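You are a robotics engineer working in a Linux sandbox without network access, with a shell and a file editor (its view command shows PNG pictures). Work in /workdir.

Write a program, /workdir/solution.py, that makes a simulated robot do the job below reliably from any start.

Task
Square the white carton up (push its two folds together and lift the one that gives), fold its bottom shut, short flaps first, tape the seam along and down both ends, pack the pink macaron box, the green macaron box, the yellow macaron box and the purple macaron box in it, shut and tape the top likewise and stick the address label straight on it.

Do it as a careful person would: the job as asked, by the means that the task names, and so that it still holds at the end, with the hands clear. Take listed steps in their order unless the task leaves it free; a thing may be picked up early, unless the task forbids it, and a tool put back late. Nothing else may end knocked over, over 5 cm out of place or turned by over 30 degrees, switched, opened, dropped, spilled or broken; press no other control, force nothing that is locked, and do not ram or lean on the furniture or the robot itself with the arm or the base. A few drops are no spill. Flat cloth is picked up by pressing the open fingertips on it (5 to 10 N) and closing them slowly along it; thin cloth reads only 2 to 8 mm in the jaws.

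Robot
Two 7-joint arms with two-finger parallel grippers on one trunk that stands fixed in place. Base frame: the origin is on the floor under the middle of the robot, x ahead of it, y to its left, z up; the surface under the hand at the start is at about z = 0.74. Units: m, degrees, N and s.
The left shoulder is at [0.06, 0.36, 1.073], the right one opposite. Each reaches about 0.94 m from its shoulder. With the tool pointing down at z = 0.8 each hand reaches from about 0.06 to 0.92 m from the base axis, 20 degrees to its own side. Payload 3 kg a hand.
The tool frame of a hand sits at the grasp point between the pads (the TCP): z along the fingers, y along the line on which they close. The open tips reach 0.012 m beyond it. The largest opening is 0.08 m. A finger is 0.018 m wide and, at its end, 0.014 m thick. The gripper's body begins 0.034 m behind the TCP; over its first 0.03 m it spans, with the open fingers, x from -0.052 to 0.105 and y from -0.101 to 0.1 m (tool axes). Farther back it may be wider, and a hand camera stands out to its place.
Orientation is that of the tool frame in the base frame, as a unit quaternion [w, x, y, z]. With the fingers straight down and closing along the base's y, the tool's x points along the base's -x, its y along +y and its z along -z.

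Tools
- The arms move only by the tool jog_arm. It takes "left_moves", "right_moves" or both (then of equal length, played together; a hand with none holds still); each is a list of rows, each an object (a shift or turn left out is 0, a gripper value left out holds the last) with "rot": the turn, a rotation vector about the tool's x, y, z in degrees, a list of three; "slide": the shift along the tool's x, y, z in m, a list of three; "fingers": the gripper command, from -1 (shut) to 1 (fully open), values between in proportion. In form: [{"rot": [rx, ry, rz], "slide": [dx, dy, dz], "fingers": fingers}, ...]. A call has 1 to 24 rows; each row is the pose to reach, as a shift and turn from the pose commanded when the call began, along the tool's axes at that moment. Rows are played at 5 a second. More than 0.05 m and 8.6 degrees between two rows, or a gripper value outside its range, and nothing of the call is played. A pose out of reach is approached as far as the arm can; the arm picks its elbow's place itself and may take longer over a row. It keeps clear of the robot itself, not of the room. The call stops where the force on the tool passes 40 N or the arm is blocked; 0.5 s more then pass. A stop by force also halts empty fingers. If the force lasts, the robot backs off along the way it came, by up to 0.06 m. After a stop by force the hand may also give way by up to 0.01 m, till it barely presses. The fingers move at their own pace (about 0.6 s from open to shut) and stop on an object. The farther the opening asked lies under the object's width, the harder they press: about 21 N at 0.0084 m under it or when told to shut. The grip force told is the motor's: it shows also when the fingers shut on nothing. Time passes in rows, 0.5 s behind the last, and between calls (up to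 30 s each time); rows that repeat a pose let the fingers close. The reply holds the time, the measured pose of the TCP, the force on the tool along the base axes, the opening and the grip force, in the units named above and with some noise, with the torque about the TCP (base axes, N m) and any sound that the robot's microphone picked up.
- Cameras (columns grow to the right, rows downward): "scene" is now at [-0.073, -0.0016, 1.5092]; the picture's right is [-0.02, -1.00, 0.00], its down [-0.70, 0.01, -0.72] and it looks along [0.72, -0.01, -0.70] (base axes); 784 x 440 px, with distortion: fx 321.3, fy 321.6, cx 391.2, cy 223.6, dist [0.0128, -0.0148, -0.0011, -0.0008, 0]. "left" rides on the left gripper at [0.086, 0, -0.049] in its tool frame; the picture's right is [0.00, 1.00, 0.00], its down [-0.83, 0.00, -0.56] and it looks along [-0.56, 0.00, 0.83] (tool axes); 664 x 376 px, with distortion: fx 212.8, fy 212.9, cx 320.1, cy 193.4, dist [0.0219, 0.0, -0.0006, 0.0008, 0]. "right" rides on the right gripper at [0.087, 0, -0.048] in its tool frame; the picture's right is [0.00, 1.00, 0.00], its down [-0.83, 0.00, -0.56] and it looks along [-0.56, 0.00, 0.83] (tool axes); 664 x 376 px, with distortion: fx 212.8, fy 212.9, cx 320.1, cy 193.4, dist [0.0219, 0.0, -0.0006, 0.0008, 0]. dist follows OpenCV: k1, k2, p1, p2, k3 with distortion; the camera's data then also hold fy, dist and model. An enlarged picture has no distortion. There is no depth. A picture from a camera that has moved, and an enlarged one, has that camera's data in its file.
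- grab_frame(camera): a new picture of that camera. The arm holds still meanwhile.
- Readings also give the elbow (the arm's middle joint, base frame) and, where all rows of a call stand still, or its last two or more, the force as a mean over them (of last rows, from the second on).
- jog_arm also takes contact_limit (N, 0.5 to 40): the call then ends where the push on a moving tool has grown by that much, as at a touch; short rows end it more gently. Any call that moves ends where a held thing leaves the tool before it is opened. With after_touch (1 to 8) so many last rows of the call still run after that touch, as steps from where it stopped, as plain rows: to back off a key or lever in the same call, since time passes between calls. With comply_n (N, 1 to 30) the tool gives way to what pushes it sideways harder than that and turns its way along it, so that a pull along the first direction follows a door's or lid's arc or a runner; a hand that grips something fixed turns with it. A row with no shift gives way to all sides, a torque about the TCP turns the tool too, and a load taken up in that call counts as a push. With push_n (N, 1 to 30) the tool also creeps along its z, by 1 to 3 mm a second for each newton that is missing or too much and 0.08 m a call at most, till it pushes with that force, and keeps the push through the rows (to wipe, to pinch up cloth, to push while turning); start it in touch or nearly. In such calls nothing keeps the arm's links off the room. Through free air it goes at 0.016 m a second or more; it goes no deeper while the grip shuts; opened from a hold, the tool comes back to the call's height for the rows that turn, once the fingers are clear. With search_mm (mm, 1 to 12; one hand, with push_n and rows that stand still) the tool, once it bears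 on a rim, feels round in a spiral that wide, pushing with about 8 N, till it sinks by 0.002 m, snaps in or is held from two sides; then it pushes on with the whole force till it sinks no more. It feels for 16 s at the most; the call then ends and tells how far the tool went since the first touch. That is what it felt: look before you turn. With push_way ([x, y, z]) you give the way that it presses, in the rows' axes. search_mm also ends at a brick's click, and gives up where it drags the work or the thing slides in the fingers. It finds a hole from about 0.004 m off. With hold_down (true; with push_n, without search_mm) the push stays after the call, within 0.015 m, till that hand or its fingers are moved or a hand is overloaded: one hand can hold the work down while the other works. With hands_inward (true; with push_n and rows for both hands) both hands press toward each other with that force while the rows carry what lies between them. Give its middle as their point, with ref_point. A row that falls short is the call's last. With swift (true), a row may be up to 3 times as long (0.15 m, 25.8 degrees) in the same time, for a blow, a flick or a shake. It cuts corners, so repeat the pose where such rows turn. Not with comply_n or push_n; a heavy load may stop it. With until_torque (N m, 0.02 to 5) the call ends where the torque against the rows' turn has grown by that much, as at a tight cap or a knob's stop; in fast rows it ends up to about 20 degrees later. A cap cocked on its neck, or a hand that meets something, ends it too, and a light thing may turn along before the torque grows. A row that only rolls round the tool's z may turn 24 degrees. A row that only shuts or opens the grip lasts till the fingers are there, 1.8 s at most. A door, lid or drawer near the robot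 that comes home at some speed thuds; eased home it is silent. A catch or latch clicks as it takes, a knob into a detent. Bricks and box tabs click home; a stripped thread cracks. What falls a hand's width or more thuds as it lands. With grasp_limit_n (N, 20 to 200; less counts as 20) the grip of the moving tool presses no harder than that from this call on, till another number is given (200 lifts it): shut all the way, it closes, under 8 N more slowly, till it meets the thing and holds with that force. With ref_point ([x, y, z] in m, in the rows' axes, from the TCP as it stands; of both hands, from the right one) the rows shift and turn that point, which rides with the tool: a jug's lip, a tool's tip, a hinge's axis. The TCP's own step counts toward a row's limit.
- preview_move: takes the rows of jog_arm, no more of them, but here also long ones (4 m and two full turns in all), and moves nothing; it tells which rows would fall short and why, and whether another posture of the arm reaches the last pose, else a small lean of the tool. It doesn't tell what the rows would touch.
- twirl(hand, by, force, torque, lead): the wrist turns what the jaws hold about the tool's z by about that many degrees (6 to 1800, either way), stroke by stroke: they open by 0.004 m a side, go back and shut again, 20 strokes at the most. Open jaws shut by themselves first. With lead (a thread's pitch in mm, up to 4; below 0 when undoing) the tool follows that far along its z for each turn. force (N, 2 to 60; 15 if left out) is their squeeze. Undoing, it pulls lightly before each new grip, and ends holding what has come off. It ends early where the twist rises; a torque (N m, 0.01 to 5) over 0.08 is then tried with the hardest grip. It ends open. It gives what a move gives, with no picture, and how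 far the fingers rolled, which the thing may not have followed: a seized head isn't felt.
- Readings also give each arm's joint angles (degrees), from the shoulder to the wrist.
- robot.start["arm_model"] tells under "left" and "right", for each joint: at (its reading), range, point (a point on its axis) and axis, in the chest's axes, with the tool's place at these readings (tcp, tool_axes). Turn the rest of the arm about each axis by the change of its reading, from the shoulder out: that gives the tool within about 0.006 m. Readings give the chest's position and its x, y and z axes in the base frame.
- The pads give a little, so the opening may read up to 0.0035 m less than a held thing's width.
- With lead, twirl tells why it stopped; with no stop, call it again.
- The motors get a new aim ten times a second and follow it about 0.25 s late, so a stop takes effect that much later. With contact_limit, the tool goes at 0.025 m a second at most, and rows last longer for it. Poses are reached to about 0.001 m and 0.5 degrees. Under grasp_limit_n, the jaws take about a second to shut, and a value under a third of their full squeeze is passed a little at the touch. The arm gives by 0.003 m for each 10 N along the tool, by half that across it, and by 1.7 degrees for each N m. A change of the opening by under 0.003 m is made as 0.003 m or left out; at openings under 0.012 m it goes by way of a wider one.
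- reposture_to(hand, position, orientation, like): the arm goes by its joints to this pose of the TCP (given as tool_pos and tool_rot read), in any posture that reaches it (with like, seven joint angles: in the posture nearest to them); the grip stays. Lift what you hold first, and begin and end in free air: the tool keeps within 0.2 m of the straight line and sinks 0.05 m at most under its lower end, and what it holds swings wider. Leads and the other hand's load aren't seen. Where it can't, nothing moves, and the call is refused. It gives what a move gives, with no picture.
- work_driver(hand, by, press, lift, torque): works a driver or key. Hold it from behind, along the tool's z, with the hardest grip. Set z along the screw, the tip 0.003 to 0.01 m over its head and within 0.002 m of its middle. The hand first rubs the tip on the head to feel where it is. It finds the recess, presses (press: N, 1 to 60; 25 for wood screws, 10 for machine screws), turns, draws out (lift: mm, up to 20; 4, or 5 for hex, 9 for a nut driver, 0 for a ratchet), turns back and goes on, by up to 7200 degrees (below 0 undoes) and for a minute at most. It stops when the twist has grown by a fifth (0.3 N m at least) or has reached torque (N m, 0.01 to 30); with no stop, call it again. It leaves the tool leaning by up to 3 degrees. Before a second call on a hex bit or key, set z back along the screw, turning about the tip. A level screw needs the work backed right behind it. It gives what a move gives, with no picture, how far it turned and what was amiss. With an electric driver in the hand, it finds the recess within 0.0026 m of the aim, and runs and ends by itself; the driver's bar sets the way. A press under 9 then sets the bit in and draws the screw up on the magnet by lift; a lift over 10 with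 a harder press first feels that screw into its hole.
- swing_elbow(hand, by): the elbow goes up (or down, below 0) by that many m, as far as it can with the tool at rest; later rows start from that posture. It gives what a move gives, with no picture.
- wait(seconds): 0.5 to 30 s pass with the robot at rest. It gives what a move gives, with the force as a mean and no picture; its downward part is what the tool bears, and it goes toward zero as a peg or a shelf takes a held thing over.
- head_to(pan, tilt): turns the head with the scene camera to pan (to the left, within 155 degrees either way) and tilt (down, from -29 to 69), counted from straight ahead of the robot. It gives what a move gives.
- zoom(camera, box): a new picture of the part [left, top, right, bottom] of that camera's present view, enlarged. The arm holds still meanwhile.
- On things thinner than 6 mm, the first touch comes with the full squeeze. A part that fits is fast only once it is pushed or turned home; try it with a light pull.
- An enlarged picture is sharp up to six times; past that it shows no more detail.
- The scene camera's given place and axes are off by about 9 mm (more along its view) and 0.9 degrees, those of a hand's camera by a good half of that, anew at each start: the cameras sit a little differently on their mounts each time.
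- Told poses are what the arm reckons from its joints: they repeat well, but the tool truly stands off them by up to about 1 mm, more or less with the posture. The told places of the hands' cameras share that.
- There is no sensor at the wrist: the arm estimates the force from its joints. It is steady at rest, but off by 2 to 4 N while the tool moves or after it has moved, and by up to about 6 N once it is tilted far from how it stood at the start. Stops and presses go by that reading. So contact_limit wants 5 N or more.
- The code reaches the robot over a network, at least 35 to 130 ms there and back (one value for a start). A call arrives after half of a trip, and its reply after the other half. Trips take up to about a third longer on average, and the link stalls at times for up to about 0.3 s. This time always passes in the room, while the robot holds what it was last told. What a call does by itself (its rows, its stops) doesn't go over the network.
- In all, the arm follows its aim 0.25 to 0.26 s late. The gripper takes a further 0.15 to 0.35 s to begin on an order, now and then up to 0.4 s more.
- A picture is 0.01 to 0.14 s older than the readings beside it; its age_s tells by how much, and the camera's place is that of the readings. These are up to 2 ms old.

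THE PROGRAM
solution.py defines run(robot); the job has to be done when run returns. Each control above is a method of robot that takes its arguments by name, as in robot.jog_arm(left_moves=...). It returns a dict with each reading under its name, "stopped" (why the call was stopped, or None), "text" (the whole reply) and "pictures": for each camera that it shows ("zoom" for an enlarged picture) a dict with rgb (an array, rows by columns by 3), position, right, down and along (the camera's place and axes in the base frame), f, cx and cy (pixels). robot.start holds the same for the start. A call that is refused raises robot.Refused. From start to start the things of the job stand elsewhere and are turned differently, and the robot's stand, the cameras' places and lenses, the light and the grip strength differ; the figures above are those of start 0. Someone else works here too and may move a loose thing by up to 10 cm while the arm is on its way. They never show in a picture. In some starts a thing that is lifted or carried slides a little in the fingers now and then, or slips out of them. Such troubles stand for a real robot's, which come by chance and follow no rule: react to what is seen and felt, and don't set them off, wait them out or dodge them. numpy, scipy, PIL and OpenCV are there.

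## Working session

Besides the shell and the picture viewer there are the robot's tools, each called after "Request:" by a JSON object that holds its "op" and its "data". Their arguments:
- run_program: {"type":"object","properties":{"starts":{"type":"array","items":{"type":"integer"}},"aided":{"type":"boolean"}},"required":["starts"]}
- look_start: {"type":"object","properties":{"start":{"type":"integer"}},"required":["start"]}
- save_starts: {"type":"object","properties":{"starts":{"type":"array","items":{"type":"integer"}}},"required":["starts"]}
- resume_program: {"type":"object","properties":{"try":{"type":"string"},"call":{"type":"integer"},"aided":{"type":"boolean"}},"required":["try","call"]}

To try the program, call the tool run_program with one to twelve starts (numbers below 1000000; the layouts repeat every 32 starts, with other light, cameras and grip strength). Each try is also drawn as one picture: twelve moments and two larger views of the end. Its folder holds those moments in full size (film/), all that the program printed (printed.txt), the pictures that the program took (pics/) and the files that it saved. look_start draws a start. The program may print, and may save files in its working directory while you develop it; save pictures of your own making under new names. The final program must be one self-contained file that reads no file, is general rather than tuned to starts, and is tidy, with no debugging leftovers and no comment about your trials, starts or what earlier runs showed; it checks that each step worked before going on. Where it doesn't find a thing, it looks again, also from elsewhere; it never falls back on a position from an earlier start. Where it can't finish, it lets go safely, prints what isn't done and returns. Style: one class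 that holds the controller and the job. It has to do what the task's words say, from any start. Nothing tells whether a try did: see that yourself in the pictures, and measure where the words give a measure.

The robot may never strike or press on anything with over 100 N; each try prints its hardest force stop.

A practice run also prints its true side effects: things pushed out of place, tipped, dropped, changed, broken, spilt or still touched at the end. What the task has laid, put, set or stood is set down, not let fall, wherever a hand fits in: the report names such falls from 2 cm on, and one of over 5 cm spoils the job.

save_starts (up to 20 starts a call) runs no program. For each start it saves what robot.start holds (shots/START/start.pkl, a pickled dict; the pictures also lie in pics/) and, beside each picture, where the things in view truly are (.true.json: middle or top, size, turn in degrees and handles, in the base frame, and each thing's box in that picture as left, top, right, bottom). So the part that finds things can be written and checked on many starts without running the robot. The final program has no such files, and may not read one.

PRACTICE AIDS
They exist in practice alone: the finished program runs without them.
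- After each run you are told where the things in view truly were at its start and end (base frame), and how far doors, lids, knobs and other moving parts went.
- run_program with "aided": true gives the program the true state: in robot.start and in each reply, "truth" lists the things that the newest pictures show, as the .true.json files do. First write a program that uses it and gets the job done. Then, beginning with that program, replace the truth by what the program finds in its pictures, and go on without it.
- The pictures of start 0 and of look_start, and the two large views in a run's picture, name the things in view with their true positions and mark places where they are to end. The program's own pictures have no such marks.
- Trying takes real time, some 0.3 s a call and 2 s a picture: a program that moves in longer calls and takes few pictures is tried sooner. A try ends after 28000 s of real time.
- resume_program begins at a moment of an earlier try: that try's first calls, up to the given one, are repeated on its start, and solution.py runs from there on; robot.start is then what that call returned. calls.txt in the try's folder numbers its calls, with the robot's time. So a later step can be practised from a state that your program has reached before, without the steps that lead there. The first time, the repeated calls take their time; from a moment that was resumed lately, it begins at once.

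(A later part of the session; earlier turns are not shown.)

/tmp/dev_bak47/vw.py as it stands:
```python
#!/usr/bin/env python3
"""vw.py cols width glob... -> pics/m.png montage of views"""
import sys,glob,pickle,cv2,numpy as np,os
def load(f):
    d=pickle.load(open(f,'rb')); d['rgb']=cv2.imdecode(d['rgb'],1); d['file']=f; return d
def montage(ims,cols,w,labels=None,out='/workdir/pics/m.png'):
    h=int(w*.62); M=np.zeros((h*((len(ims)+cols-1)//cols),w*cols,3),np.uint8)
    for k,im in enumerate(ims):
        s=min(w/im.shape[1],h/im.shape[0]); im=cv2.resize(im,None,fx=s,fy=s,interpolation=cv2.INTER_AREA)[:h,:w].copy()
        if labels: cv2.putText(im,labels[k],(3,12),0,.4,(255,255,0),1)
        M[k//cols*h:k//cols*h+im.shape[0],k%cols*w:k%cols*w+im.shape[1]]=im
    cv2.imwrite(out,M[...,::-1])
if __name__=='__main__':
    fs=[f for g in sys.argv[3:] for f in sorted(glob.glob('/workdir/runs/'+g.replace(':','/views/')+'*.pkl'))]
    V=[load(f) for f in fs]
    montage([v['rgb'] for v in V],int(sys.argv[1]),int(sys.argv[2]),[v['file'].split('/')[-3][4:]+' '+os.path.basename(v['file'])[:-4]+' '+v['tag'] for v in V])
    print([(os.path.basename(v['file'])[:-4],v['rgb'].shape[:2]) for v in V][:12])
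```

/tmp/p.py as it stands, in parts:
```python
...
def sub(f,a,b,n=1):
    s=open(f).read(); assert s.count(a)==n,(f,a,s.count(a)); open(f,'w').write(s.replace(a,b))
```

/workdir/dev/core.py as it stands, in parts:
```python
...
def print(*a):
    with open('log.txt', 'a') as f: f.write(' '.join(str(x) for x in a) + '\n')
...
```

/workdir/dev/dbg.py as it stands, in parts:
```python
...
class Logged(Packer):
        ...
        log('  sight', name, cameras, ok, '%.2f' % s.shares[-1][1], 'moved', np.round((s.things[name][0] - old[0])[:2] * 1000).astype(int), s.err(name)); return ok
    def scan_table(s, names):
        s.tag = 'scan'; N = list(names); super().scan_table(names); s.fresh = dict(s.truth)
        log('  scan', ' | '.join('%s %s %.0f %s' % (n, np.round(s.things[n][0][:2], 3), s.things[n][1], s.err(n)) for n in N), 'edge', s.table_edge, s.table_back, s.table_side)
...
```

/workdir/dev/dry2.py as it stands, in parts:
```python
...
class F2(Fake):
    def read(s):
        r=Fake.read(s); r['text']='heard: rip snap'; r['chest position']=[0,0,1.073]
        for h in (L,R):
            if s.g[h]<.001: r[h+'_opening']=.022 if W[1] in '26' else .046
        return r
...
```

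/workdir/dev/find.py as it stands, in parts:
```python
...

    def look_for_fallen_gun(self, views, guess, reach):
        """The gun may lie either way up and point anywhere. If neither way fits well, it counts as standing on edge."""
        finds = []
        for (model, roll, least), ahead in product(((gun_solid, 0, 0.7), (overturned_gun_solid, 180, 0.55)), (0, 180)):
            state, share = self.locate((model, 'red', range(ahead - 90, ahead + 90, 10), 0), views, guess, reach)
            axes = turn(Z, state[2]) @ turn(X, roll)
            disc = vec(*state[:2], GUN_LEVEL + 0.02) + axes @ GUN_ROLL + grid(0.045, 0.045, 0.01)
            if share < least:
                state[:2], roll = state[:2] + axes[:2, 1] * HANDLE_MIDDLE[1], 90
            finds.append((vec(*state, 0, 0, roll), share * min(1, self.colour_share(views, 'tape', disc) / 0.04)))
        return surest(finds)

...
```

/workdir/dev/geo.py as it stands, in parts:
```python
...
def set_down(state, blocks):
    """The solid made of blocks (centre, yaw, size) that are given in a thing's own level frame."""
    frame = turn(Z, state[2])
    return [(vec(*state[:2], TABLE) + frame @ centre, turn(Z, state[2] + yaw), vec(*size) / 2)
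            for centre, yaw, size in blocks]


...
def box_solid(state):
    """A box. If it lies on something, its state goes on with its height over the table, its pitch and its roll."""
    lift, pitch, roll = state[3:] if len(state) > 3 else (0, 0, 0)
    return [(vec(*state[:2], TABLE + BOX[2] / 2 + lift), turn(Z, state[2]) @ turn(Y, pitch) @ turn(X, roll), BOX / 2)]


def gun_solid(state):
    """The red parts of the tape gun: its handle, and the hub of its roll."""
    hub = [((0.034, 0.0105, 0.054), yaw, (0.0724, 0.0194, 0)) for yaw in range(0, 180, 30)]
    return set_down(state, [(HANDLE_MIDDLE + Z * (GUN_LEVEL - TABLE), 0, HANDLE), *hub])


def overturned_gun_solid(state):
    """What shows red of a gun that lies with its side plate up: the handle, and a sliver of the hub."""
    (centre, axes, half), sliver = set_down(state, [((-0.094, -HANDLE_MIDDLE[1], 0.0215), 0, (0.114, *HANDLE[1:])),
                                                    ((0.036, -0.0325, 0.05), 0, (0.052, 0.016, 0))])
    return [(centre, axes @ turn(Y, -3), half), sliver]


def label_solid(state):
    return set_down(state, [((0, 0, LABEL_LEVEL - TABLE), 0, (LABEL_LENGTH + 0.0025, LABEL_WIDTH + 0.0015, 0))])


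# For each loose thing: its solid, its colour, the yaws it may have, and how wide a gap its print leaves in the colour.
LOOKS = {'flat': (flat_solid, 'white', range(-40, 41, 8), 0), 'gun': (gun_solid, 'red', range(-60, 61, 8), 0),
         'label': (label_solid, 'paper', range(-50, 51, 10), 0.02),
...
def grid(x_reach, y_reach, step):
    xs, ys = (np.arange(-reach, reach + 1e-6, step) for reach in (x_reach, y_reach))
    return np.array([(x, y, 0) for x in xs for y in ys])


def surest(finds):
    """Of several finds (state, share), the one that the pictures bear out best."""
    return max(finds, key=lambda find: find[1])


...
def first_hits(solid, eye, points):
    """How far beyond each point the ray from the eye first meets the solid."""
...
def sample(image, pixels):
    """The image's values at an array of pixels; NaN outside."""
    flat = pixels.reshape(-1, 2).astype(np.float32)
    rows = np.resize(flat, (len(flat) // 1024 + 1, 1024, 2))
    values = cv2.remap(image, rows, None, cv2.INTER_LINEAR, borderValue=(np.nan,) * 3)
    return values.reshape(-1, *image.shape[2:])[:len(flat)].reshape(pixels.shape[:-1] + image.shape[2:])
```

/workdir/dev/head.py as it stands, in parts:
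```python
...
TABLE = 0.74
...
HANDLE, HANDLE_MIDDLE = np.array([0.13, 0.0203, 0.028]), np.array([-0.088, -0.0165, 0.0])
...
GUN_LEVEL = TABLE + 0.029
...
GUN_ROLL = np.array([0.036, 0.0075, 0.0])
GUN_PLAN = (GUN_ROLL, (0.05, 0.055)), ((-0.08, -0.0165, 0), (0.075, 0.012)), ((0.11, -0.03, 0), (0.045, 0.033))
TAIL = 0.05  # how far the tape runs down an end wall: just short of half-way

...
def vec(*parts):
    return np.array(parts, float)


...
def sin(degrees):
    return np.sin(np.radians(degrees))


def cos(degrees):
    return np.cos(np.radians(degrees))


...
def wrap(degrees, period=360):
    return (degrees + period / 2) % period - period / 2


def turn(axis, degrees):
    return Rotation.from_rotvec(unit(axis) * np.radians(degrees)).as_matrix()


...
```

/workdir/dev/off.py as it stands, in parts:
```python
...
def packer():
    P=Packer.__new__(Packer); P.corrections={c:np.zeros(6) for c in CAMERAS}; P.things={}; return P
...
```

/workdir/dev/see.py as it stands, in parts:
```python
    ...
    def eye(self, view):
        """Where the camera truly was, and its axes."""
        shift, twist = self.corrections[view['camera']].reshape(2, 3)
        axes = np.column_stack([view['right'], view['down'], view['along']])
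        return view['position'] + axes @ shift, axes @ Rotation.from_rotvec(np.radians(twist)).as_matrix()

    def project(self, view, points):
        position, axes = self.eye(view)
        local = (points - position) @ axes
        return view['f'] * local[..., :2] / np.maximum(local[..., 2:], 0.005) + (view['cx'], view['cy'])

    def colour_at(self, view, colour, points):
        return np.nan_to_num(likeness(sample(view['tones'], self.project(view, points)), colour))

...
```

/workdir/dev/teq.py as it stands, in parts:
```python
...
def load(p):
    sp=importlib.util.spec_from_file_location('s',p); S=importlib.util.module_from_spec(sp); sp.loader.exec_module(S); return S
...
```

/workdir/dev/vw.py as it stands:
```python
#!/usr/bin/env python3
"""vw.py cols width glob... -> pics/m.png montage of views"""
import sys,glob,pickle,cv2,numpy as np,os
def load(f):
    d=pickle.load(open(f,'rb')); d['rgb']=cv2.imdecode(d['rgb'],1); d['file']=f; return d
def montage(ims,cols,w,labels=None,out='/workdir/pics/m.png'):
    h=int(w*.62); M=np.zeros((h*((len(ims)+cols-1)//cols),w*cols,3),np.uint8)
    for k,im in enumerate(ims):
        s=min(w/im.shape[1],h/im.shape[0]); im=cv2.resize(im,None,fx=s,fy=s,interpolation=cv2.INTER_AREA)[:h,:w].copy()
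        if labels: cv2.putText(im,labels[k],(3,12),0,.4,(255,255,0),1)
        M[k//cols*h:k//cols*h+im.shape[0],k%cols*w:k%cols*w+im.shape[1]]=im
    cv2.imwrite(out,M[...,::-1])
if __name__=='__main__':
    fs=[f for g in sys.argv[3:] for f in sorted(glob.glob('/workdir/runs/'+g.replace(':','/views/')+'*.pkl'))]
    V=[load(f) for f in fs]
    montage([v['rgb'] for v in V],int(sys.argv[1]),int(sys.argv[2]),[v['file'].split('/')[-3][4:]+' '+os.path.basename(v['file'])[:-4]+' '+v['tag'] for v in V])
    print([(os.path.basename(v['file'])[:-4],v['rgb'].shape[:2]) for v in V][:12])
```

```bash
cd /workdir/dev && cat > t53.py <<'EOF'
exec(open('off.py').read())
A=pickle.load(open('/tmp/gunviews.pkl','rb'))
print([(i,v['run'][-3:],int(v['t']['yaw']),v['t']['tilt'],v['t']['centre'][2]) for i,v in enumerate(A)])
ims=[];labs=[]
def rect(v,z,roll):
    P=packer(); P.corrections=v['corrections']; t=v['t']
    u,w=np.meshgrid(np.arange(-.18,.18,.0007),np.arange(.11,-.11,-.0007))
    pts=np.stack([u,w*roll,0*u],-1)@turn(Z,t['yaw']).T+vec(*t['centre'][:2],z)
    im=np.nan_to_num(sample(v['rgb'].astype(np.float32),P.project(v,pts))).astype(np.uint8).copy()
    for a in np.arange(-.15,.18,.05): cv2.line(im,(int((a+.18)/.0007),0),(int((a+.18)/.0007),999),(0,255,255),1)
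    for a in np.arange(-.1,.11,.05): cv2.line(im,(0,int((.11-a)/.0007)),(999,int((.11-a)/.0007)),(0,255,255),1)
    return im
O=[v for v in A if v['t']['tilt']>170]
for v in O[::3][:9]:
    ims.append(rect(v,.795,-1)); labs.append(f"{v['run'][4:]} {v['n']} {v['t']['yaw']}")
vw.montage(ims,3,514,labs)
EOF
python3 t53.py
```

```text
[(0, '252', 147, 176, 0.767), (1, '252', 146, 176, 0.767), (2, '256', -162, 176, 0.767), (3, '256', -136, 176, 0.767), (4, '256', -131, 176, 0.767), (5, '256', -130, 180, 0.769), (6, '257', 29, 0, 0.769), (7, '257', 29, 0, 0.769), (8, '258', 1, 0, 0.769), (9, '258', 159, 176, 0.767), (10, '258', 159, 176, 0.767), (11, '264', -24, 0, 0.769), (12, '264', -145, 176, 0.767), (13, '264', 172, 176, 0.767), (14, '264', 167, 176, 0.767), (15, '264', -162, 176, 0.767), (16, '264', -148, 176, 0.767), (17, '265', 22, 176, 0.767), (18, '265', 23, 176, 0.767), (19, '265', 11, 0, 0.769), (20, '265', -109, 0, 0.769), (21, '265', -107, 0, 0.769), (22, '265', -107, 0, 0.769), (23, '265', -118, 0, 0.769), (24, '265', -116, 0, 0.769), (25, '268', -170, 0, 0.769), (26, '268', -2, 0, 0.769), (27, '268', -133, 0, 0.769), (28, '268', -130, 0, 0.769), (29, '268', -130, 0, 0.769), (30, '269', -113, 176, 0.767), (31, '269', -117, 176, 0.767), (32, '269', -117, 176, 0.767), (33, '273', 179, 176, 0.767), (34, '273', 178, 176, 0.767), (35, '273', 164, 176, 0.767), (36, '276', 178, 176, 0.767), (37, '276', 173, 176, 0.767), (38, '276', -168, 176, 0.767), (39, '276', -169, 176, 0.767), (40, '276', -147, 176, 0.767), (41, '285', 6, 176, 0.767), (42, '285', 6, 176, 0.767), (43, '285', -3, 176, 0.767), (44, '209', 51, 176, 0.767), (45, '209', 3, 0, 0.769), (46, '217', 3, 0, 0.769), (47, '217', -3, 177, 0.768), (48, '198', 2, 0, 0.769), (49, '198', -3, 90, 0.786), (50, '210', -17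, 149, 0.782), (51, '215', -15, 90, 0.789)]
```

View /workdir/pics/m.png

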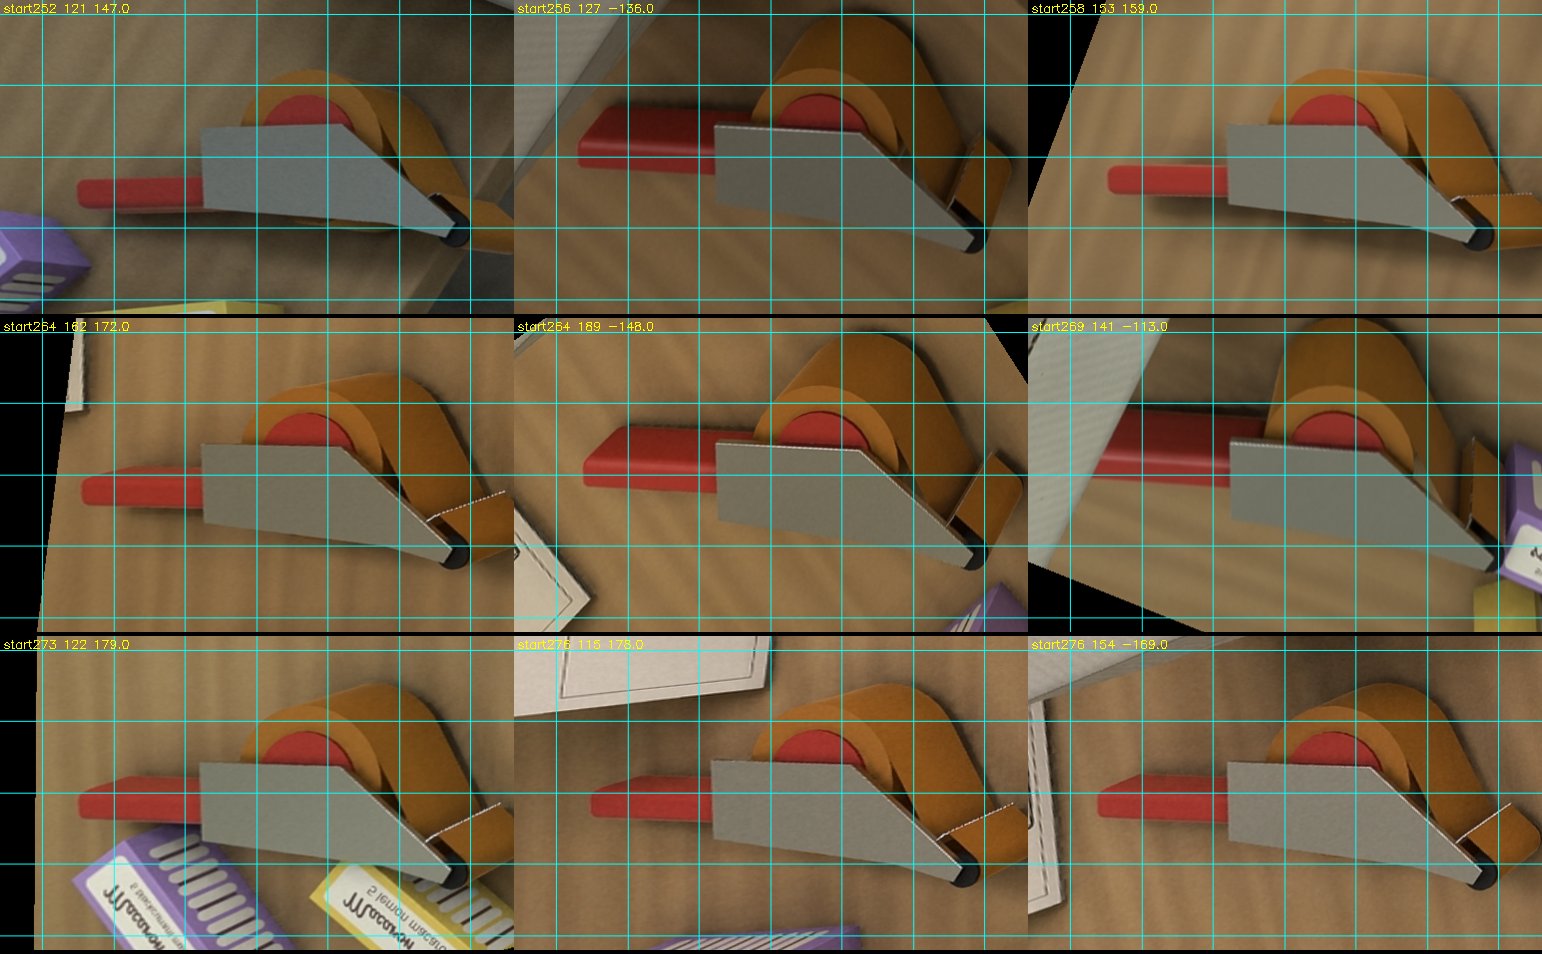

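```bash
cd /workdir/runs && awk '/RIGHT gun/{p=1} p' 049_start285/log.txt | grep -v fallen | cut -c1-250 | sed 's/| .*//' | head -22; for s in 265 268 258; do echo == $s; awk '/RIGHT gun/{p=1} p' 049_start$s/log.txt | grep -E 'swing_gun|release|take_hold|right_gun' | cut -c1-200 | sed 's/| .*//' | head -11; done
```

```text
  RIGHT gun (0, array([-183.5843,    1.1424])) home [ 0.782 -0.323  0.769]
#158 t353 right_gun:1362<right_gun:1976 R[634 -268 874] F[1 1 2] o42 
  sight gun ['right'] True 0.65 moved [2 2] err [16 -1] -1
#160 t360 right_gun:1364<right_gun:1976 R[635 -266 763] F[2 0 1] o42 
#161 t361 take_hold:761<right_gun:1365 R[635 -266 763] F[2 0 1] o22 
  held [11.2 18.8] 0.33
#163 t367 swing_gun:1382<unless_dropped:803 R[635 -266 1031] F[3 1 -5] o22 T[-0.1 0.8 0. ] g21 gun[56 -34 90] t132 
#164 t370 swing_gun:1382<unless_dropped:803 R[636 -267 1120] F[0 1 -4] o22 T[0. 0.5 -0.1] g21 gun[56 -33 90] t133 
#165 t376 swing_gun:1383<unless_dropped:803 R[782 -364 1119] F[-2 2 -4] o22 T[-0.4 -0. -0.1] g21 gun[56 -34 90] t132 
#166 t381 swing_gun:1383<unless_dropped:803 R[890 -339 1094] F[-1 1 -3] o22 T[-0. -0.1 0.1] g21 gun[57 -34 90] t98 
#167 t385 swing_gun:1385<unless_dropped:803 R[890 -339 1012] F[-1 1 0] o22 T[-0.1 -0. 0.2] g22 gun[57 -34 90] t97 STOP stopped in row 2 (right hand): the force on the tool changed by as much as was asked; the commanded pose now l 
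#168 t391 swing_gun:1386<unless_dropped:803 R[667 -344 846] F[-2 2 3] o22 T[-0.1 0.2 0.1] g21 gun[25 -35 50] t151 
#169 t392 swing_gun:1386<unless_dropped:803 R[651 -344 773] F[2 1 3] o22 T[-0.3 0.2 0.2] g21 gun[15 -34 10] t178 
#170 t395 release:819<swing_gun:1387 R[650 -344 775] F[-2 0 2] o42 T[0. -0. 0.1] g0 gun[10 -34 12] t168 
#171 t397 release:821<swing_gun:1387 R[649 -344 832] F[-1 1 -1] o42 heard: thud 
#172 t398 right_gun:1367<right_gun:1976 R[649 -344 831] F[-1 1 -1] o42 
#173 t401 leave_gun:1340<right_gun:1368 R[540 -282 1130] F[1 1 1] o42 
#174 t403 park:421<leave_gun:1341 R[540 -282 1131] F[2 2 1] o80 
#175 t405 take_posture:429<park:425 reposture_to R[540 -280 1130] F[0 0 2] o80 
  sight gun ['scene'] False 0.00 moved [0 0] no truth
#179 t410 look_out:569<scan_table:614 L[551 380 1119] F[0 -1 0] o80 R[551 -380 1119] F[0 2 1] o80 
#182 t413 park:421<scan_table:617 L[541 280 1130] F[1 0 0] o80 R[541 -280 1130] F[-1 0 0] o80 
== 265
#136 t282 right_gun:1362<right_gun:1976 R[474 -349 873] F[0 2 -2] o42 
#138 t289 right_gun:1364<right_gun:1976 R[480 -344 763] F[-1 2 -2] o42 
#139 t290 take_hold:761<right_gun:1365 R[481 -344 764] F[-1 2 -2] o22 
#141 t296 swing_gun:1382<unless_dropped:803 R[483 -345 1031] F[0 1 -5] o22 T[-0.2 0.3 -0.2] g21 gun[93 -33 123] t110 
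#142 t299 swing_gun:1382<unless_dropped:803 R[483 -345 1120] F[-2 1 -6] o22 T[-0.1 0. -0.2] g20 gun[93 -34 122] t110 
#143 t304 swing_gun:1383<unless_dropped:803 R[610 -350 1120] F[0 1 -6] o22 T[-0.3 -0.1 0. ] g20 gun[93 -34 123] t111 
#144 t309 swing_gun:1383<unless_dropped:803 R[718 -306 1093] F[1 2 -7] o22 T[-0.2 0.2 0.2] g20 gun[93 -34 123] t76 
#145 t313 swing_gun:1385<unless_dropped:803 R[718 -307 1016] F[1 2 -5] o22 T[-0.4 -0.1 0.1] g20 gun[92 -34 123] t76 STOP stopped in row 2 (right hand): the force on the tool changed by as much as was 
#146 t319 swing_gun:1386<unless_dropped:803 R[498 -347 844] F[0 1 -2] o22 T[-0.2 -0.3 0. ] g20 gun[253 -34 51] t17 
#147 t320 swing_gun:1386<unless_dropped:803 R[482 -350 771] F[0 0 -4] o22 T[-0.2 -0.1 0.1] g20 gun[264 -34 0] t1 
#148 t322 release:819<swing_gun:1387 R[482 -350 770] F[-1 1 -2] o42 T[0. -0.1 0. ] g0 gun[263 -33 2] t0 
== 268
#126 t271 right_gun:1362<right_gun:1976 R[715 -292 881] F[2 1 0] o42 
#128 t278 right_gun:1364<right_gun:1976 R[717 -290 770] F[1 0 -2] o42 
#129 t280 take_hold:761<right_gun:1365 R[717 -290 770] F[1 0 -2] o22 
#131 t286 swing_gun:1382<unless_dropped:803 R[716 -291 1038] F[1 0 -5] o22 T[0.3 0. -0.2] g18 gun[103 0 131] t75 
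#132 t289 swing_gun:1382<unless_dropped:803 R[716 -290 1127] F[0 2 -3] o22 T[-0.1 -0.2 -0.3] g18 gun[103 1 132] t76 
#133 t294 swing_gun:1383<unless_dropped:803 R[610 -289 1127] F[2 1 -3] o22 T[-0.2 0.1 -0.3] g18 gun[103 1 131] t75 
#134 t299 swing_gun:1383<unless_dropped:803 R[716 -269 1096] F[0 1 -3] o22 T[0. 0.5 -0.3] g18 gun[173 0 131] t69 
#135 t303 swing_gun:1385<unless_dropped:803 R[717 -269 1019] F[0 2 -3] o22 T[-0.2 0.1 -0.2] g19 gun[174 1 130] t69 STOP stopped in row 2 (right hand): the force on the tool changed by as much as was a
#136 t308 swing_gun:1386<unless_dropped:803 R[491 -258 846] F[0 1 -1] o22 T[-0.2 0.1 -0.2] g18 gun[5 0 56] t15 
#137 t310 swing_gun:1386<unless_dropped:803 R[474 -258 775] F[1 2 2] o22 T[-0.4 0.1 -0.3] g18 gun[-7 1 4] t1 
#138 t312 release:819<swing_gun:1387 R[474 -258 775] F[1 0 1] o42 T[0.1 0.2 -0.3] g0 gun[-6 1 5] t0 
== 258
#117 t240 right_gun:1362<right_gun:1976 R[556 -152 872] F[-1 0 2] o42 
#119 t246 right_gun:1364<right_gun:1976 R[560 -146 762] F[0 -1 0] o42 
#120 t248 take_hold:761<right_gun:1365 R[560 -146 762] F[0 -1 0] o22 
#122 t253 swing_gun:1382<unless_dropped:803 R[560 -145 1030] F[0 2 -6] o22 T[-0.3 0.1 -0.1] g20 gun[86 -34 118] t113 
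#123 t256 swing_gun:1382<unless_dropped:803 R[560 -145 1119] F[0 0 -4] o22 T[-0.1 0.3 -0.1] g20 gun[86 -34 119] t113 
#124 t262 swing_gun:1383<unless_dropped:803 R[668 -296 1119] F[-1 1 -2] o22 T[-0.5 -0.2 0.1] g20 gun[89 -34 121] t112 
#125 t266 swing_gun:1383<unless_dropped:803 R[775 -272 1094] F[-2 1 -2] o22 T[-0.2 0.1 -0.1] g20 gun[90 -34 120] t77 
#126 t270 swing_gun:1385<unless_dropped:803 R[775 -272 1016] F[0 1 -1] o22 T[-0.3 0.2 0. ] g20 gun[90 -34 121] t76 STOP stopped in row 2 (right hand): the force on the tool changed by as much as was a
#127 t275 swing_gun:1386<unless_dropped:803 R[552 -272 844] F[-1 -1 2] o22 T[0. -0.3 0.2] g20 gun[253 -34 49] t17 
#128 t277 swing_gun:1386<unless_dropped:803 R[534 -272 771] F[1 1 0] o22 T[-0.2 -0.1 0.2] g20 gun[263 -34 -2] t1 
#129 t278 release:819<swing_gun:1387 R[534 -272 771] F[0 0 2] o42 T[0. 0. 0.2] g0 gun[262 -32 2] t0 
```

```bash
cd /workdir/dev && mkdir -p bak49 && cp head.py geo.py ctl.py see.py find.py job.py dbg.py bak49/ && cat /tmp/p.py && python3 - <<'EOF'
exec(open('/tmp/p.py').read())
sub('geo.py', '''def gun_solid(state):
    """The red parts of the tape gun: its handle, and the hub of its roll."""
    hub = [((0.034, 0.0105, 0.054), yaw, (0.0724, 0.0194, 0)) for yaw in range(0, 180, 30)]
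    return set_down(state, [(HANDLE_MIDDLE + Z * (GUN_LEVEL - TABLE), 0, HANDLE), *hub])


def overturned_gun_solid(state):
    """What shows red of a gun that lies with its side plate up: the handle, and a sliver of the hub."""
    (centre, axes, half), sliver = set_down(state, [((-0.094, -HANDLE_MIDDLE[1], 0.0215), 0, (0.114, *HANDLE[1:])),
                                                    ((0.036, -0.0325, 0.05), 0, (0.052, 0.016, 0))])
    return [(centre, axes @ turn(Y, -3), half), sliver]
''', '''def gun_solid(state):
    """The red parts of the tape gun: its handle, and the hub of its roll."""
    hub = [((0.034, 0.0105, 0.054), yaw, (0.0724, 0.0194, 0)) for yaw in range(0, 180, 30)]
    return set_down(state, [(HANDLE_MIDDLE + Z * (GUN_LEVEL - TABLE), 0, HANDLE), *hub])


def gun_masks(state, eye, points):
    """For each of the gun's colours, the points at which it shows from the eye. The state is like a fallen box's."""
    def disc(radius, thickness):
        return [(GUN_ROLL, turn(Z, yaw), vec(radius * cos(15), radius * sin(15), thickness / 2))
                for yaw in range(0, 180, 30)]

    plate = [(vec(0.012, -0.009, -0.028), np.eye(3), vec(0.05, 0.03, 0.001)),
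             (vec(0.085, -0.027, -0.028), turn(Z, -28), vec(0.052, 0.016, 0.001))]
    parts = [(HANDLE_MIDDLE, np.eye(3), HANDLE / 2), *disc(0.036, 0.052)], disc(0.055, 0.05), plate
    centre, axes, _ = box_solid(state)[0]
    depths = np.array([first_hits(part, (eye - centre) @ axes, (points - centre) @ axes) for part in parts])
    return dict(zip(('red', 'tape'), np.isfinite(depths) & (depths == depths.min(axis=0))))
''')
sub('head.py', '''TAIL = 0.05  #''', '''GUN_LIES = (0.0065, 0, 0), (0.0045, -4, 180), (0.024, -7, 90), (0.03, -12, -90)  # lift, pitch, roll: flat or on edge
TAIL = 0.05  #''')
s=open('find.py').read()
a=s.index('    def look_for_fallen_gun'); b=s.index('    def scan_table')
s=s[:a]+'''    def match_gun(self, view, states, reach, step):
        """Of states at one place, the one that covers the gun's colours best after a shift, and how well it does."""
        def square(half):
            counts = np.round(np.array(half) / step)
            return np.stack(np.meshgrid(*(np.arange(-n, n + 1) * step for n in counts), indexing='ij') + (0,), axis=2)

        def overlap(shown, mask):
            near = cv2.dilate(mask, np.ones((int(0.04 / step) | 1,) * 2))
            both, about = (cv2.matchTemplate(shown, template, cv2.TM_CCORR) for template in (mask, near))
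            return both / (mask.sum() + about - both + 1)

        middle, shifts, window = vec(*states[0][:2], GUN_LEVEL), square(reach), square((0.18, 0.18))
        area = middle + square(np.array(shifts.shape[:2]) // 2 * step + window[-1, -1, :2])
        maps, finds = {colour: self.colour_at(view, colour, area) for colour in ('red', 'tape')}, []
        for state in states:
            masks = gun_masks(state, self.eye(view)[0], middle + window.reshape(-1, 3))
            scores = np.mean([overlap(maps[colour], np.float32(mask).reshape(window.shape[:2]))
                              for colour, mask in masks.items()], axis=0)
            finds.append((state + np.pad(shifts.reshape(-1, 3)[scores.argmax()], (0, 3)), scores.max()))
        return surest(finds)

    def look_for_fallen_gun(self, views, guess, reach):
        """The gun may lie on any of its sides and point anywhere."""
        finds = []
        for view, lie in product(views, GUN_LIES):
            state, _ = self.match_gun(view, [vec(*guess[:2], yaw, *lie) for yaw in range(0, 360, 15)], reach, 0.009)
            for spread, step in ((12, 0.006), (3, 0.003)):
                turned = [state + vec(0, 0, part * spread, 0, 0, 0) for part in np.linspace(-1, 1, 5)]
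                state, share = self.match_gun(view, turned, (4 * step, 4 * step), step)
            finds.append((state, share))
        return surest(finds)

'''+s[b:]
s=s.replace("""            return np.stack(np.meshgrid(*(np.arange(-n, n + 1) * step for n in counts), indexing='ij') + (0,), axis=2)""",
"""            return grid(*counts * step, step).reshape(*(2 * counts + 1).astype(int), 3)""")
open('find.py','w').write(s)
EOF
cat > t54.py <<'EOF'
exec(open('off.py').read())
A=pickle.load(open('/tmp/gunviews.pkl','rb'))
sel=[int(a) for a in sys.argv[1:]] or range(len(A))
for i in sel:
    v=A[i]; P=packer(); P.corrections=v['corrections']; t=v['t']; t0=time.time(); L=[]
    om=P.match_gun
    def mg(*a):
        r=om(*a)
        if a[3]<.004: L.append('%.2f'%r[1])
        return r
    P.match_gun=mg
    st,sh=P.look_for_fallen_gun([v],v['things']['gun'][0],(.12,.12))
    e=turn(Z,-t['yaw'])@vec(*(st[:2]-t['centre'][:2]),0)
    print(i,v['run'][-3:],'tilt',t['tilt'],'yaw',int(t['yaw']),'->',int(st[5]),'%.2f'%sh,'err',np.round(e[:2]*1000).astype(int),round(wrap(st[2]-t['yaw'])),' '.join(L),'off %.2f'%np.linalg.norm(v['things']['gun'][0][:2]-t['centre'][:2]),'%.1fs'%(time.time()-t0))
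EOF
python3 t54.py
```

```text
import re
def sub(f,a,b,n=1):
    s=open(f).read(); assert s.count(a)==n,(f,a,s.count(a)); open(f,'w').write(s.replace(a,b))
0 252 tilt 176 yaw 147 -> 90 0.38 err [108  -6] 18 0.29 0.28 0.38 0.32 off 0.16 2.4s
1 252 tilt 176 yaw 146 -> 180 0.68 err [0 0] 0 0.34 0.68 0.39 0.27 off 0.02 2.7s
2 256 tilt 176 yaw -162 -> 180 0.77 err [ 2 -2] -2 0.44 0.77 0.37 0.46 off 0.07 2.6s
3 256 tilt 176 yaw -136 -> 180 0.83 err [3 0] -2 0.52 0.83 0.37 0.44 off 0.06 2.4s
4 256 tilt 176 yaw -131 -> 180 0.82 err [-1  0] -1 0.53 0.82 0.35 0.43 off 0.02 2.5s
5 256 tilt 180 yaw -130 -> 180 0.78 err [2 1] -5 0.54 0.78 0.30 0.42 off 0.01 2.5s
6 257 tilt 0 yaw 29 -> 0 0.85 err [2 1] 2 0.85 0.57 0.42 0.50 off 0.07 2.4s
7 257 tilt 0 yaw 29 -> 0 0.84 err [2 0] 1 0.84 0.56 0.44 0.51 off 0.00 2.6s
8 258 tilt 0 yaw 1 -> 0 0.85 err [1 0] 2 0.85 0.46 0.47 0.51 off 0.00 2.6s
9 258 tilt 176 yaw 159 -> 180 0.79 err [-2 -1] 0 0.41 0.79 0.45 0.34 off 0.11 2.5s
10 258 tilt 176 yaw 159 -> 180 0.78 err [ 0 -1] 0 0.41 0.78 0.42 0.37 off 0.00 2.5s
11 264 tilt 0 yaw -24 -> 0 0.83 err [-1  0] 2 0.83 0.42 0.54 0.50 off 0.03 2.5s
12 264 tilt 176 yaw -145 -> 180 0.83 err [3 0] -2 0.54 0.83 0.36 0.46 off 0.10 2.6s
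13 264 tilt 176 yaw 172 -> 180 0.81 err [1 0] -1 0.46 0.81 0.45 0.43 off 0.10 2.6s
14 264 tilt 176 yaw 167 -> 180 0.75 err [ 2 -2] -2 0.41 0.75 0.44 0.38 off 0.02 2.4s
15 264 tilt 176 yaw -162 -> 180 0.81 err [4 0] -2 0.49 0.81 0.40 0.47 off 0.06 2.6s
16 264 tilt 176 yaw -148 -> 180 0.81 err [3 0] -2 0.53 0.81 0.38 0.47 off 0.11 2.5s
17 265 tilt 176 yaw 22 -> 180 0.79 err [ 2 -1] 0 0.41 0.79 0.39 0.35 off 0.07 2.5s
18 265 tilt 176 yaw 23 -> 180 0.82 err [ 1 -1] 0 0.40 0.82 0.39 0.35 off 0.01 2.6s
19 265 tilt 0 yaw 11 -> 0 0.87 err [3 2] 1 0.87 0.52 0.47 0.52 off 0.00 2.5s
20 265 tilt 0 yaw -109 -> -90 0.25 err [ -29 -100] -36 0.18 0.24 0.23 0.25 off 0.02 2.4s
21 265 tilt 0 yaw -107 -> -90 0.24 err [ 80 -46] -70 0.20 0.23 0.23 0.24 off 0.02 2.7s
22 265 tilt 0 yaw -107 -> -90 0.24 err [ 76 -45] -68 0.18 0.21 0.23 0.24 off 0.02 2.6s
23 265 tilt 0 yaw -118 -> 180 0.38 err [ 31 -27] 91 0.24 0.38 0.35 0.25 off 0.03 2.5s
24 265 tilt 0 yaw -116 -> 0 0.70 err [2 5] -2 0.70 0.51 0.51 0.46 off 0.02 2.6s
25 268 tilt 0 yaw -170 -> 90 0.16 err [ -76 -104] -55 0.11 0.15 0.16 0.14 off 0.25 2.4s
26 268 tilt 0 yaw -2 -> 0 0.85 err [1 1] 0 0.85 0.40 0.48 0.49 off 0.01 2.7s
27 268 tilt 0 yaw -133 -> 0 0.63 err [-9 -2] -2 0.63 0.37 0.41 0.55 off 0.17 2.6s
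28 268 tilt 0 yaw -130 -> 0 0.85 err [3 2] 1 0.85 0.60 0.49 0.49 off 0.03 2.5s
29 268 tilt 0 yaw -130 -> 0 0.84 err [1 1] 1 0.84 0.60 0.49 0.49 off 0.00 2.6s
30 269 tilt 176 yaw -113 -> 180 0.80 err [4 0] -1 0.54 0.80 0.36 0.45 off 0.10 2.6s
31 269 tilt 176 yaw -117 -> 180 0.83 err [1 0] -2 0.54 0.83 0.37 0.43 off 0.02 2.5s
32 269 tilt 176 yaw -117 -> 180 0.84 err [3 0] 0 0.55 0.84 0.38 0.43 off 0.01 2.7s
33 273 tilt 176 yaw 179 -> 90 0.43 err [105 -49] -17 0.34 0.24 0.43 0.25 off 0.20 2.6s
34 273 tilt 176 yaw 178 -> 90 0.44 err [106 -48] -16 0.34 0.37 0.44 0.33 off 0.15 2.4s
35 273 tilt 176 yaw 164 -> 180 0.75 err [-1 -2] -2 0.41 0.75 0.44 0.37 off 0.04 2.7s
36 276 tilt 176 yaw 178 -> 90 0.44 err [104 -49] -16 0.34 0.37 0.44 0.33 off 0.17 2.6s
37 276 tilt 176 yaw 173 -> 180 0.76 err [0 1] 0 0.43 0.76 0.40 0.42 off 0.02 2.5s
38 276 tilt 176 yaw -168 -> 180 0.79 err [3 2] 0 0.47 0.79 0.41 0.46 off 0.03 2.4s
39 276 tilt 176 yaw -169 -> 180 0.77 err [3 1] 0 0.44 0.77 0.42 0.45 off 0.02 2.4s
40 276 tilt 176 yaw -147 -> 180 0.81 err [3 1] -2 0.50 0.81 0.37 0.43 off 0.05 2.4s
41 285 tilt 176 yaw 6 -> -90 0.25 err [ 55 -45] -27 0.17 0.21 0.20 0.25 off 0.19 2.4s
42 285 tilt 176 yaw 6 -> 90 0.32 err [-21 -10] -16 0.24 0.20 0.32 0.26 off 0.17 2.5s
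43 285 tilt 176 yaw -3 -> 180 0.80 err [ 1 -3] -2 0.33 0.80 0.38 0.34 off 0.05 2.5s
44 209 tilt 176 yaw 51 -> 180 0.83 err [ 1 -2] -2 0.46 0.83 0.41 0.38 off 0.07 2.6s
45 209 tilt 0 yaw 3 -> 0 0.82 err [-1  2] 2 0.82 0.39 0.48 0.49 off 0.00 2.4s
46 217 tilt 0 yaw 3 -> 0 0.85 err [ 3 -1] 2 0.85 0.49 0.47 0.52 off 0.00 2.5s
47 217 tilt 177 yaw -3 -> 180 0.77 err [ 1 -2] 0 0.29 0.77 0.35 0.32 off 0.11 2.4s
48 198 tilt 0 yaw 2 -> 0 0.84 err [-3 -1] 1 0.84 0.46 0.47 0.50 off 0.00 2.3s
49 198 tilt 90 yaw -3 -> 90 0.84 err [-2 -3] 0 0.34 0.41 0.84 0.64 off 0.06 2.4s
50 210 tilt 149 yaw -17 -> 180 0.56 err [24  8] 5 0.33 0.56 0.44 0.43 off 0.06 2.3s
51 215 tilt 90 yaw -15 -> 90 0.61 err [95  2] 0 0.25 0.28 0.61 0.42 off 0.16 2.5s
```

```bash
cd /workdir/runs && for s in 285 256 264 276; do echo == $s; awk '/INJECT/{p=1} p' 049_start$s/log.txt | grep -E 'draw_gun:142[56]|DRAW|INJECT|fallen gun.*\)$' | sed 's/  */ /g; s/np.float64//; s/0\. 0\. //; s/STOP stopped in row/STOP/; s/(right hand).*//; s/| .*//; s/fallen gun.*(\[/true /' | cut -c1-150 | uniq | head -20; done; cd ../dev; ./vw.py 4 440 049_start273:122 049_start276:115 049_start264:162 049_start256:127
```

```text
== 285
INJECT 1 lift_gun 0.76
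 true 0.699, -0.194, 0.767], 6.0, 176)
 DRAW gun [ 0.085 -0.183 0. ] (-90, 0) home [ 0.782 -0.323 0.769]
 true 0.699, -0.194, 0.767], 6.0, 176)
#142 t307 draw_gun:1425<retrieve_gun:1443 R[732 -176 890] F[1 3 7] o12 STOP 1 
#143 t313 draw_gun:1426<retrieve_gun:1443 R[807 -339 888] F[0 2 0] o12 
#144 t314 draw_gun:1426<retrieve_gun:1443 R[816 -360 888] F[0 1 1] o12 
 true 0.703, -0.213, 0.767], 6.0, 176)
 DRAW gun [ 0.067 -0.108 0. ] (-90, 0) home [ 0.782 -0.323 0.769]
 true 0.703, -0.213, 0.767], 6.0, 176)
#152 t335 draw_gun:1425<retrieve_gun:1443 R[736 -199 811] F[0 1 1] o12 STOP 3 
#153 t339 draw_gun:1426<retrieve_gun:1443 R[802 -308 810] F[-1 4 7] o12 
 true 0.751, -0.29, 0.767], -3.0, 176)
== 256
INJECT 1 use_gun 0.87
 true 0.61, -0.16, 0.767], -162.0, 176)
 DRAW gun [ 0.062 -0.078 0. ] (-90, 0) home [ 0.678 -0.239 0.769]
 true 0.61, -0.16, 0.767], -162.0, 176)
#123 t253 draw_gun:1425<retrieve_gun:1443 R[578 -191 811] F[1 -3 1] o12 STOP 3 
#124 t256 draw_gun:1426<retrieve_gun:1443 R[640 -268 810] F[-3 1 4] o12 
 true 0.653, -0.209, 0.767], -136.0, 176)
 DRAW gun [ 0.025 -0.028 0. ] (-90, 0) home [ 0.678 -0.239 0.769]
 true 0.653, -0.209, 0.767], -136.0, 176)
#132 t275 draw_gun:1425<retrieve_gun:1443 R[639 -250 812] F[0 -4 1] o12 STOP 3 
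#133 t277 draw_gun:1426<retrieve_gun:1443 R[664 -275 811] F[-2 0 4] o12 
 true 0.672, -0.225, 0.767], -131.0, 176)
 DRAW gun [ 0.025 -0.011 0. ] (-90, 0) home [ 0.678 -0.239 0.769]
 true 0.672, -0.225, 0.767], -131.0, 176)
#141 t295 draw_gun:1425<retrieve_gun:1443 R[662 -266 812] F[0 0 0] o12 STOP 3 
#142 t297 draw_gun:1426<retrieve_gun:1443 R[687 -276 811] F[-2 -2 4] o13 
 true 0.699, -0.234, 0.769], -130.0, 180)
== 264
INJECT 1 put_down 0.69
 true 0.628, -0.333, 0.769], -24.0, 0)
INJECT 2 use_gun 0.55
 true 0.728, -0.322, 0.767], -145.0, 176)
 DRAW gun [-0.107 0.091 0. ] (-90, 0) home [ 0.641 -0.335 0.769]
 true 0.728, -0.322, 0.767], -145.0, 176)
#158 t318 draw_gun:1425<retrieve_gun:1443 R[709 -359 811] F[-3 -2 0] o12 STOP 3 
#159 t323 draw_gun:1426<retrieve_gun:1443 R[602 -268 809] F[-1 -3 2] o12 
 true 0.688, -0.31, 0.767], 172.0, 176)
 DRAW gun [-0.045 0.096 0. ] (-90, 0) home [ 0.641 -0.335 0.769]
 true 0.688, -0.31, 0.767], 172.0, 176)
#167 t342 draw_gun:1425<retrieve_gun:1443 R[647 -326 810] F[0 -1 2] o12 STOP 3 
#168 t346 draw_gun:1426<retrieve_gun:1443 R[602 -230 809] F[-2 -2 5] o12 
 true 0.657, -0.216, 0.767], 167.0, 176)
 DRAW gun [-0.012 -0.101 0. ] (-90, 0) home [ 0.641 -0.335 0.769]
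 true 0.657, -0.216, 0.767], 167.0, 176)
#176 t364 draw_gun:1425<retrieve_gun:1443 R[618 -225 810] F[-1 0 2] o12 STOP 3 
#177 t368 draw_gun:1426<retrieve_gun:1443 R[605 -325 809] F[0 2 2] o12 
 true 0.638, -0.274, 0.767], -162.0, 176)
 DRAW gun [ 0.097 -0.059 0. ] (-90, 0) home [ 0.641 -0.335 0.769]
== 276
INJECT 1 use_gun 0.26
 true 0.71, -0.292, 0.767], 178.0, 176)
 DRAW gun [-0.142 0.096 0. ] (-90, 0) home [ 0.55 -0.293 0.769]
 true 0.71, -0.292, 0.767], 178.0, 176)
#132 t284 draw_gun:1425<retrieve_gun:1443 R[676 -312 810] F[0 0 2] o12 STOP 3 
#133 t289 draw_gun:1426<retrieve_gun:1443 R[534 -217 810] F[2 -1 6] o12 
 true 0.582, -0.2, 0.767], 173.0, 176)
 DRAW gun [-0.033 -0.09 0. ] (-90, 0) home [ 0.55 -0.293 0.769]
 true 0.582, -0.2, 0.767], 173.0, 176)
#141 t307 draw_gun:1425<retrieve_gun:1443 R[544 -215 810] F[1 0 3] o12 STOP 3 
#142 t310 draw_gun:1426<retrieve_gun:1443 R[510 -304 810] F[1 1 5] o12 
 true 0.546, -0.263, 0.767], -168.0, 176)
 DRAW gun [-0.002 0.093 0. ] (-90, 0) home [ 0.55 -0.293 0.769]
 true 0.546, -0.263, 0.767], -168.0, 176)
#150 t328 draw_gun:1425<retrieve_gun:1443 R[514 -290 811] F[-1 -2 2] o12 STOP 3 
#151 t331 draw_gun:1426<retrieve_gun:1443 R[512 -199 811] F[2 -4 6] o12 
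 true 0.549, -0.173, 0.767], -169.0, 176)
 DRAW gun [-0.005 -0.098 0. ] (-90, 0) home [ 0.55 -0.293 0.769]
 true 0.549, -0.173, 0.767], -169.0, 176)
#159 t350 draw_gun:1425<retrieve_gun:1443 R[519 -199 811] F[0 -1 1] o12 STOP 3 
[('122_scene', (443, 784)), ('115_scene', (443, 784)), ('162_scene', (443, 784)), ('127_scene', (443, 784))]
```

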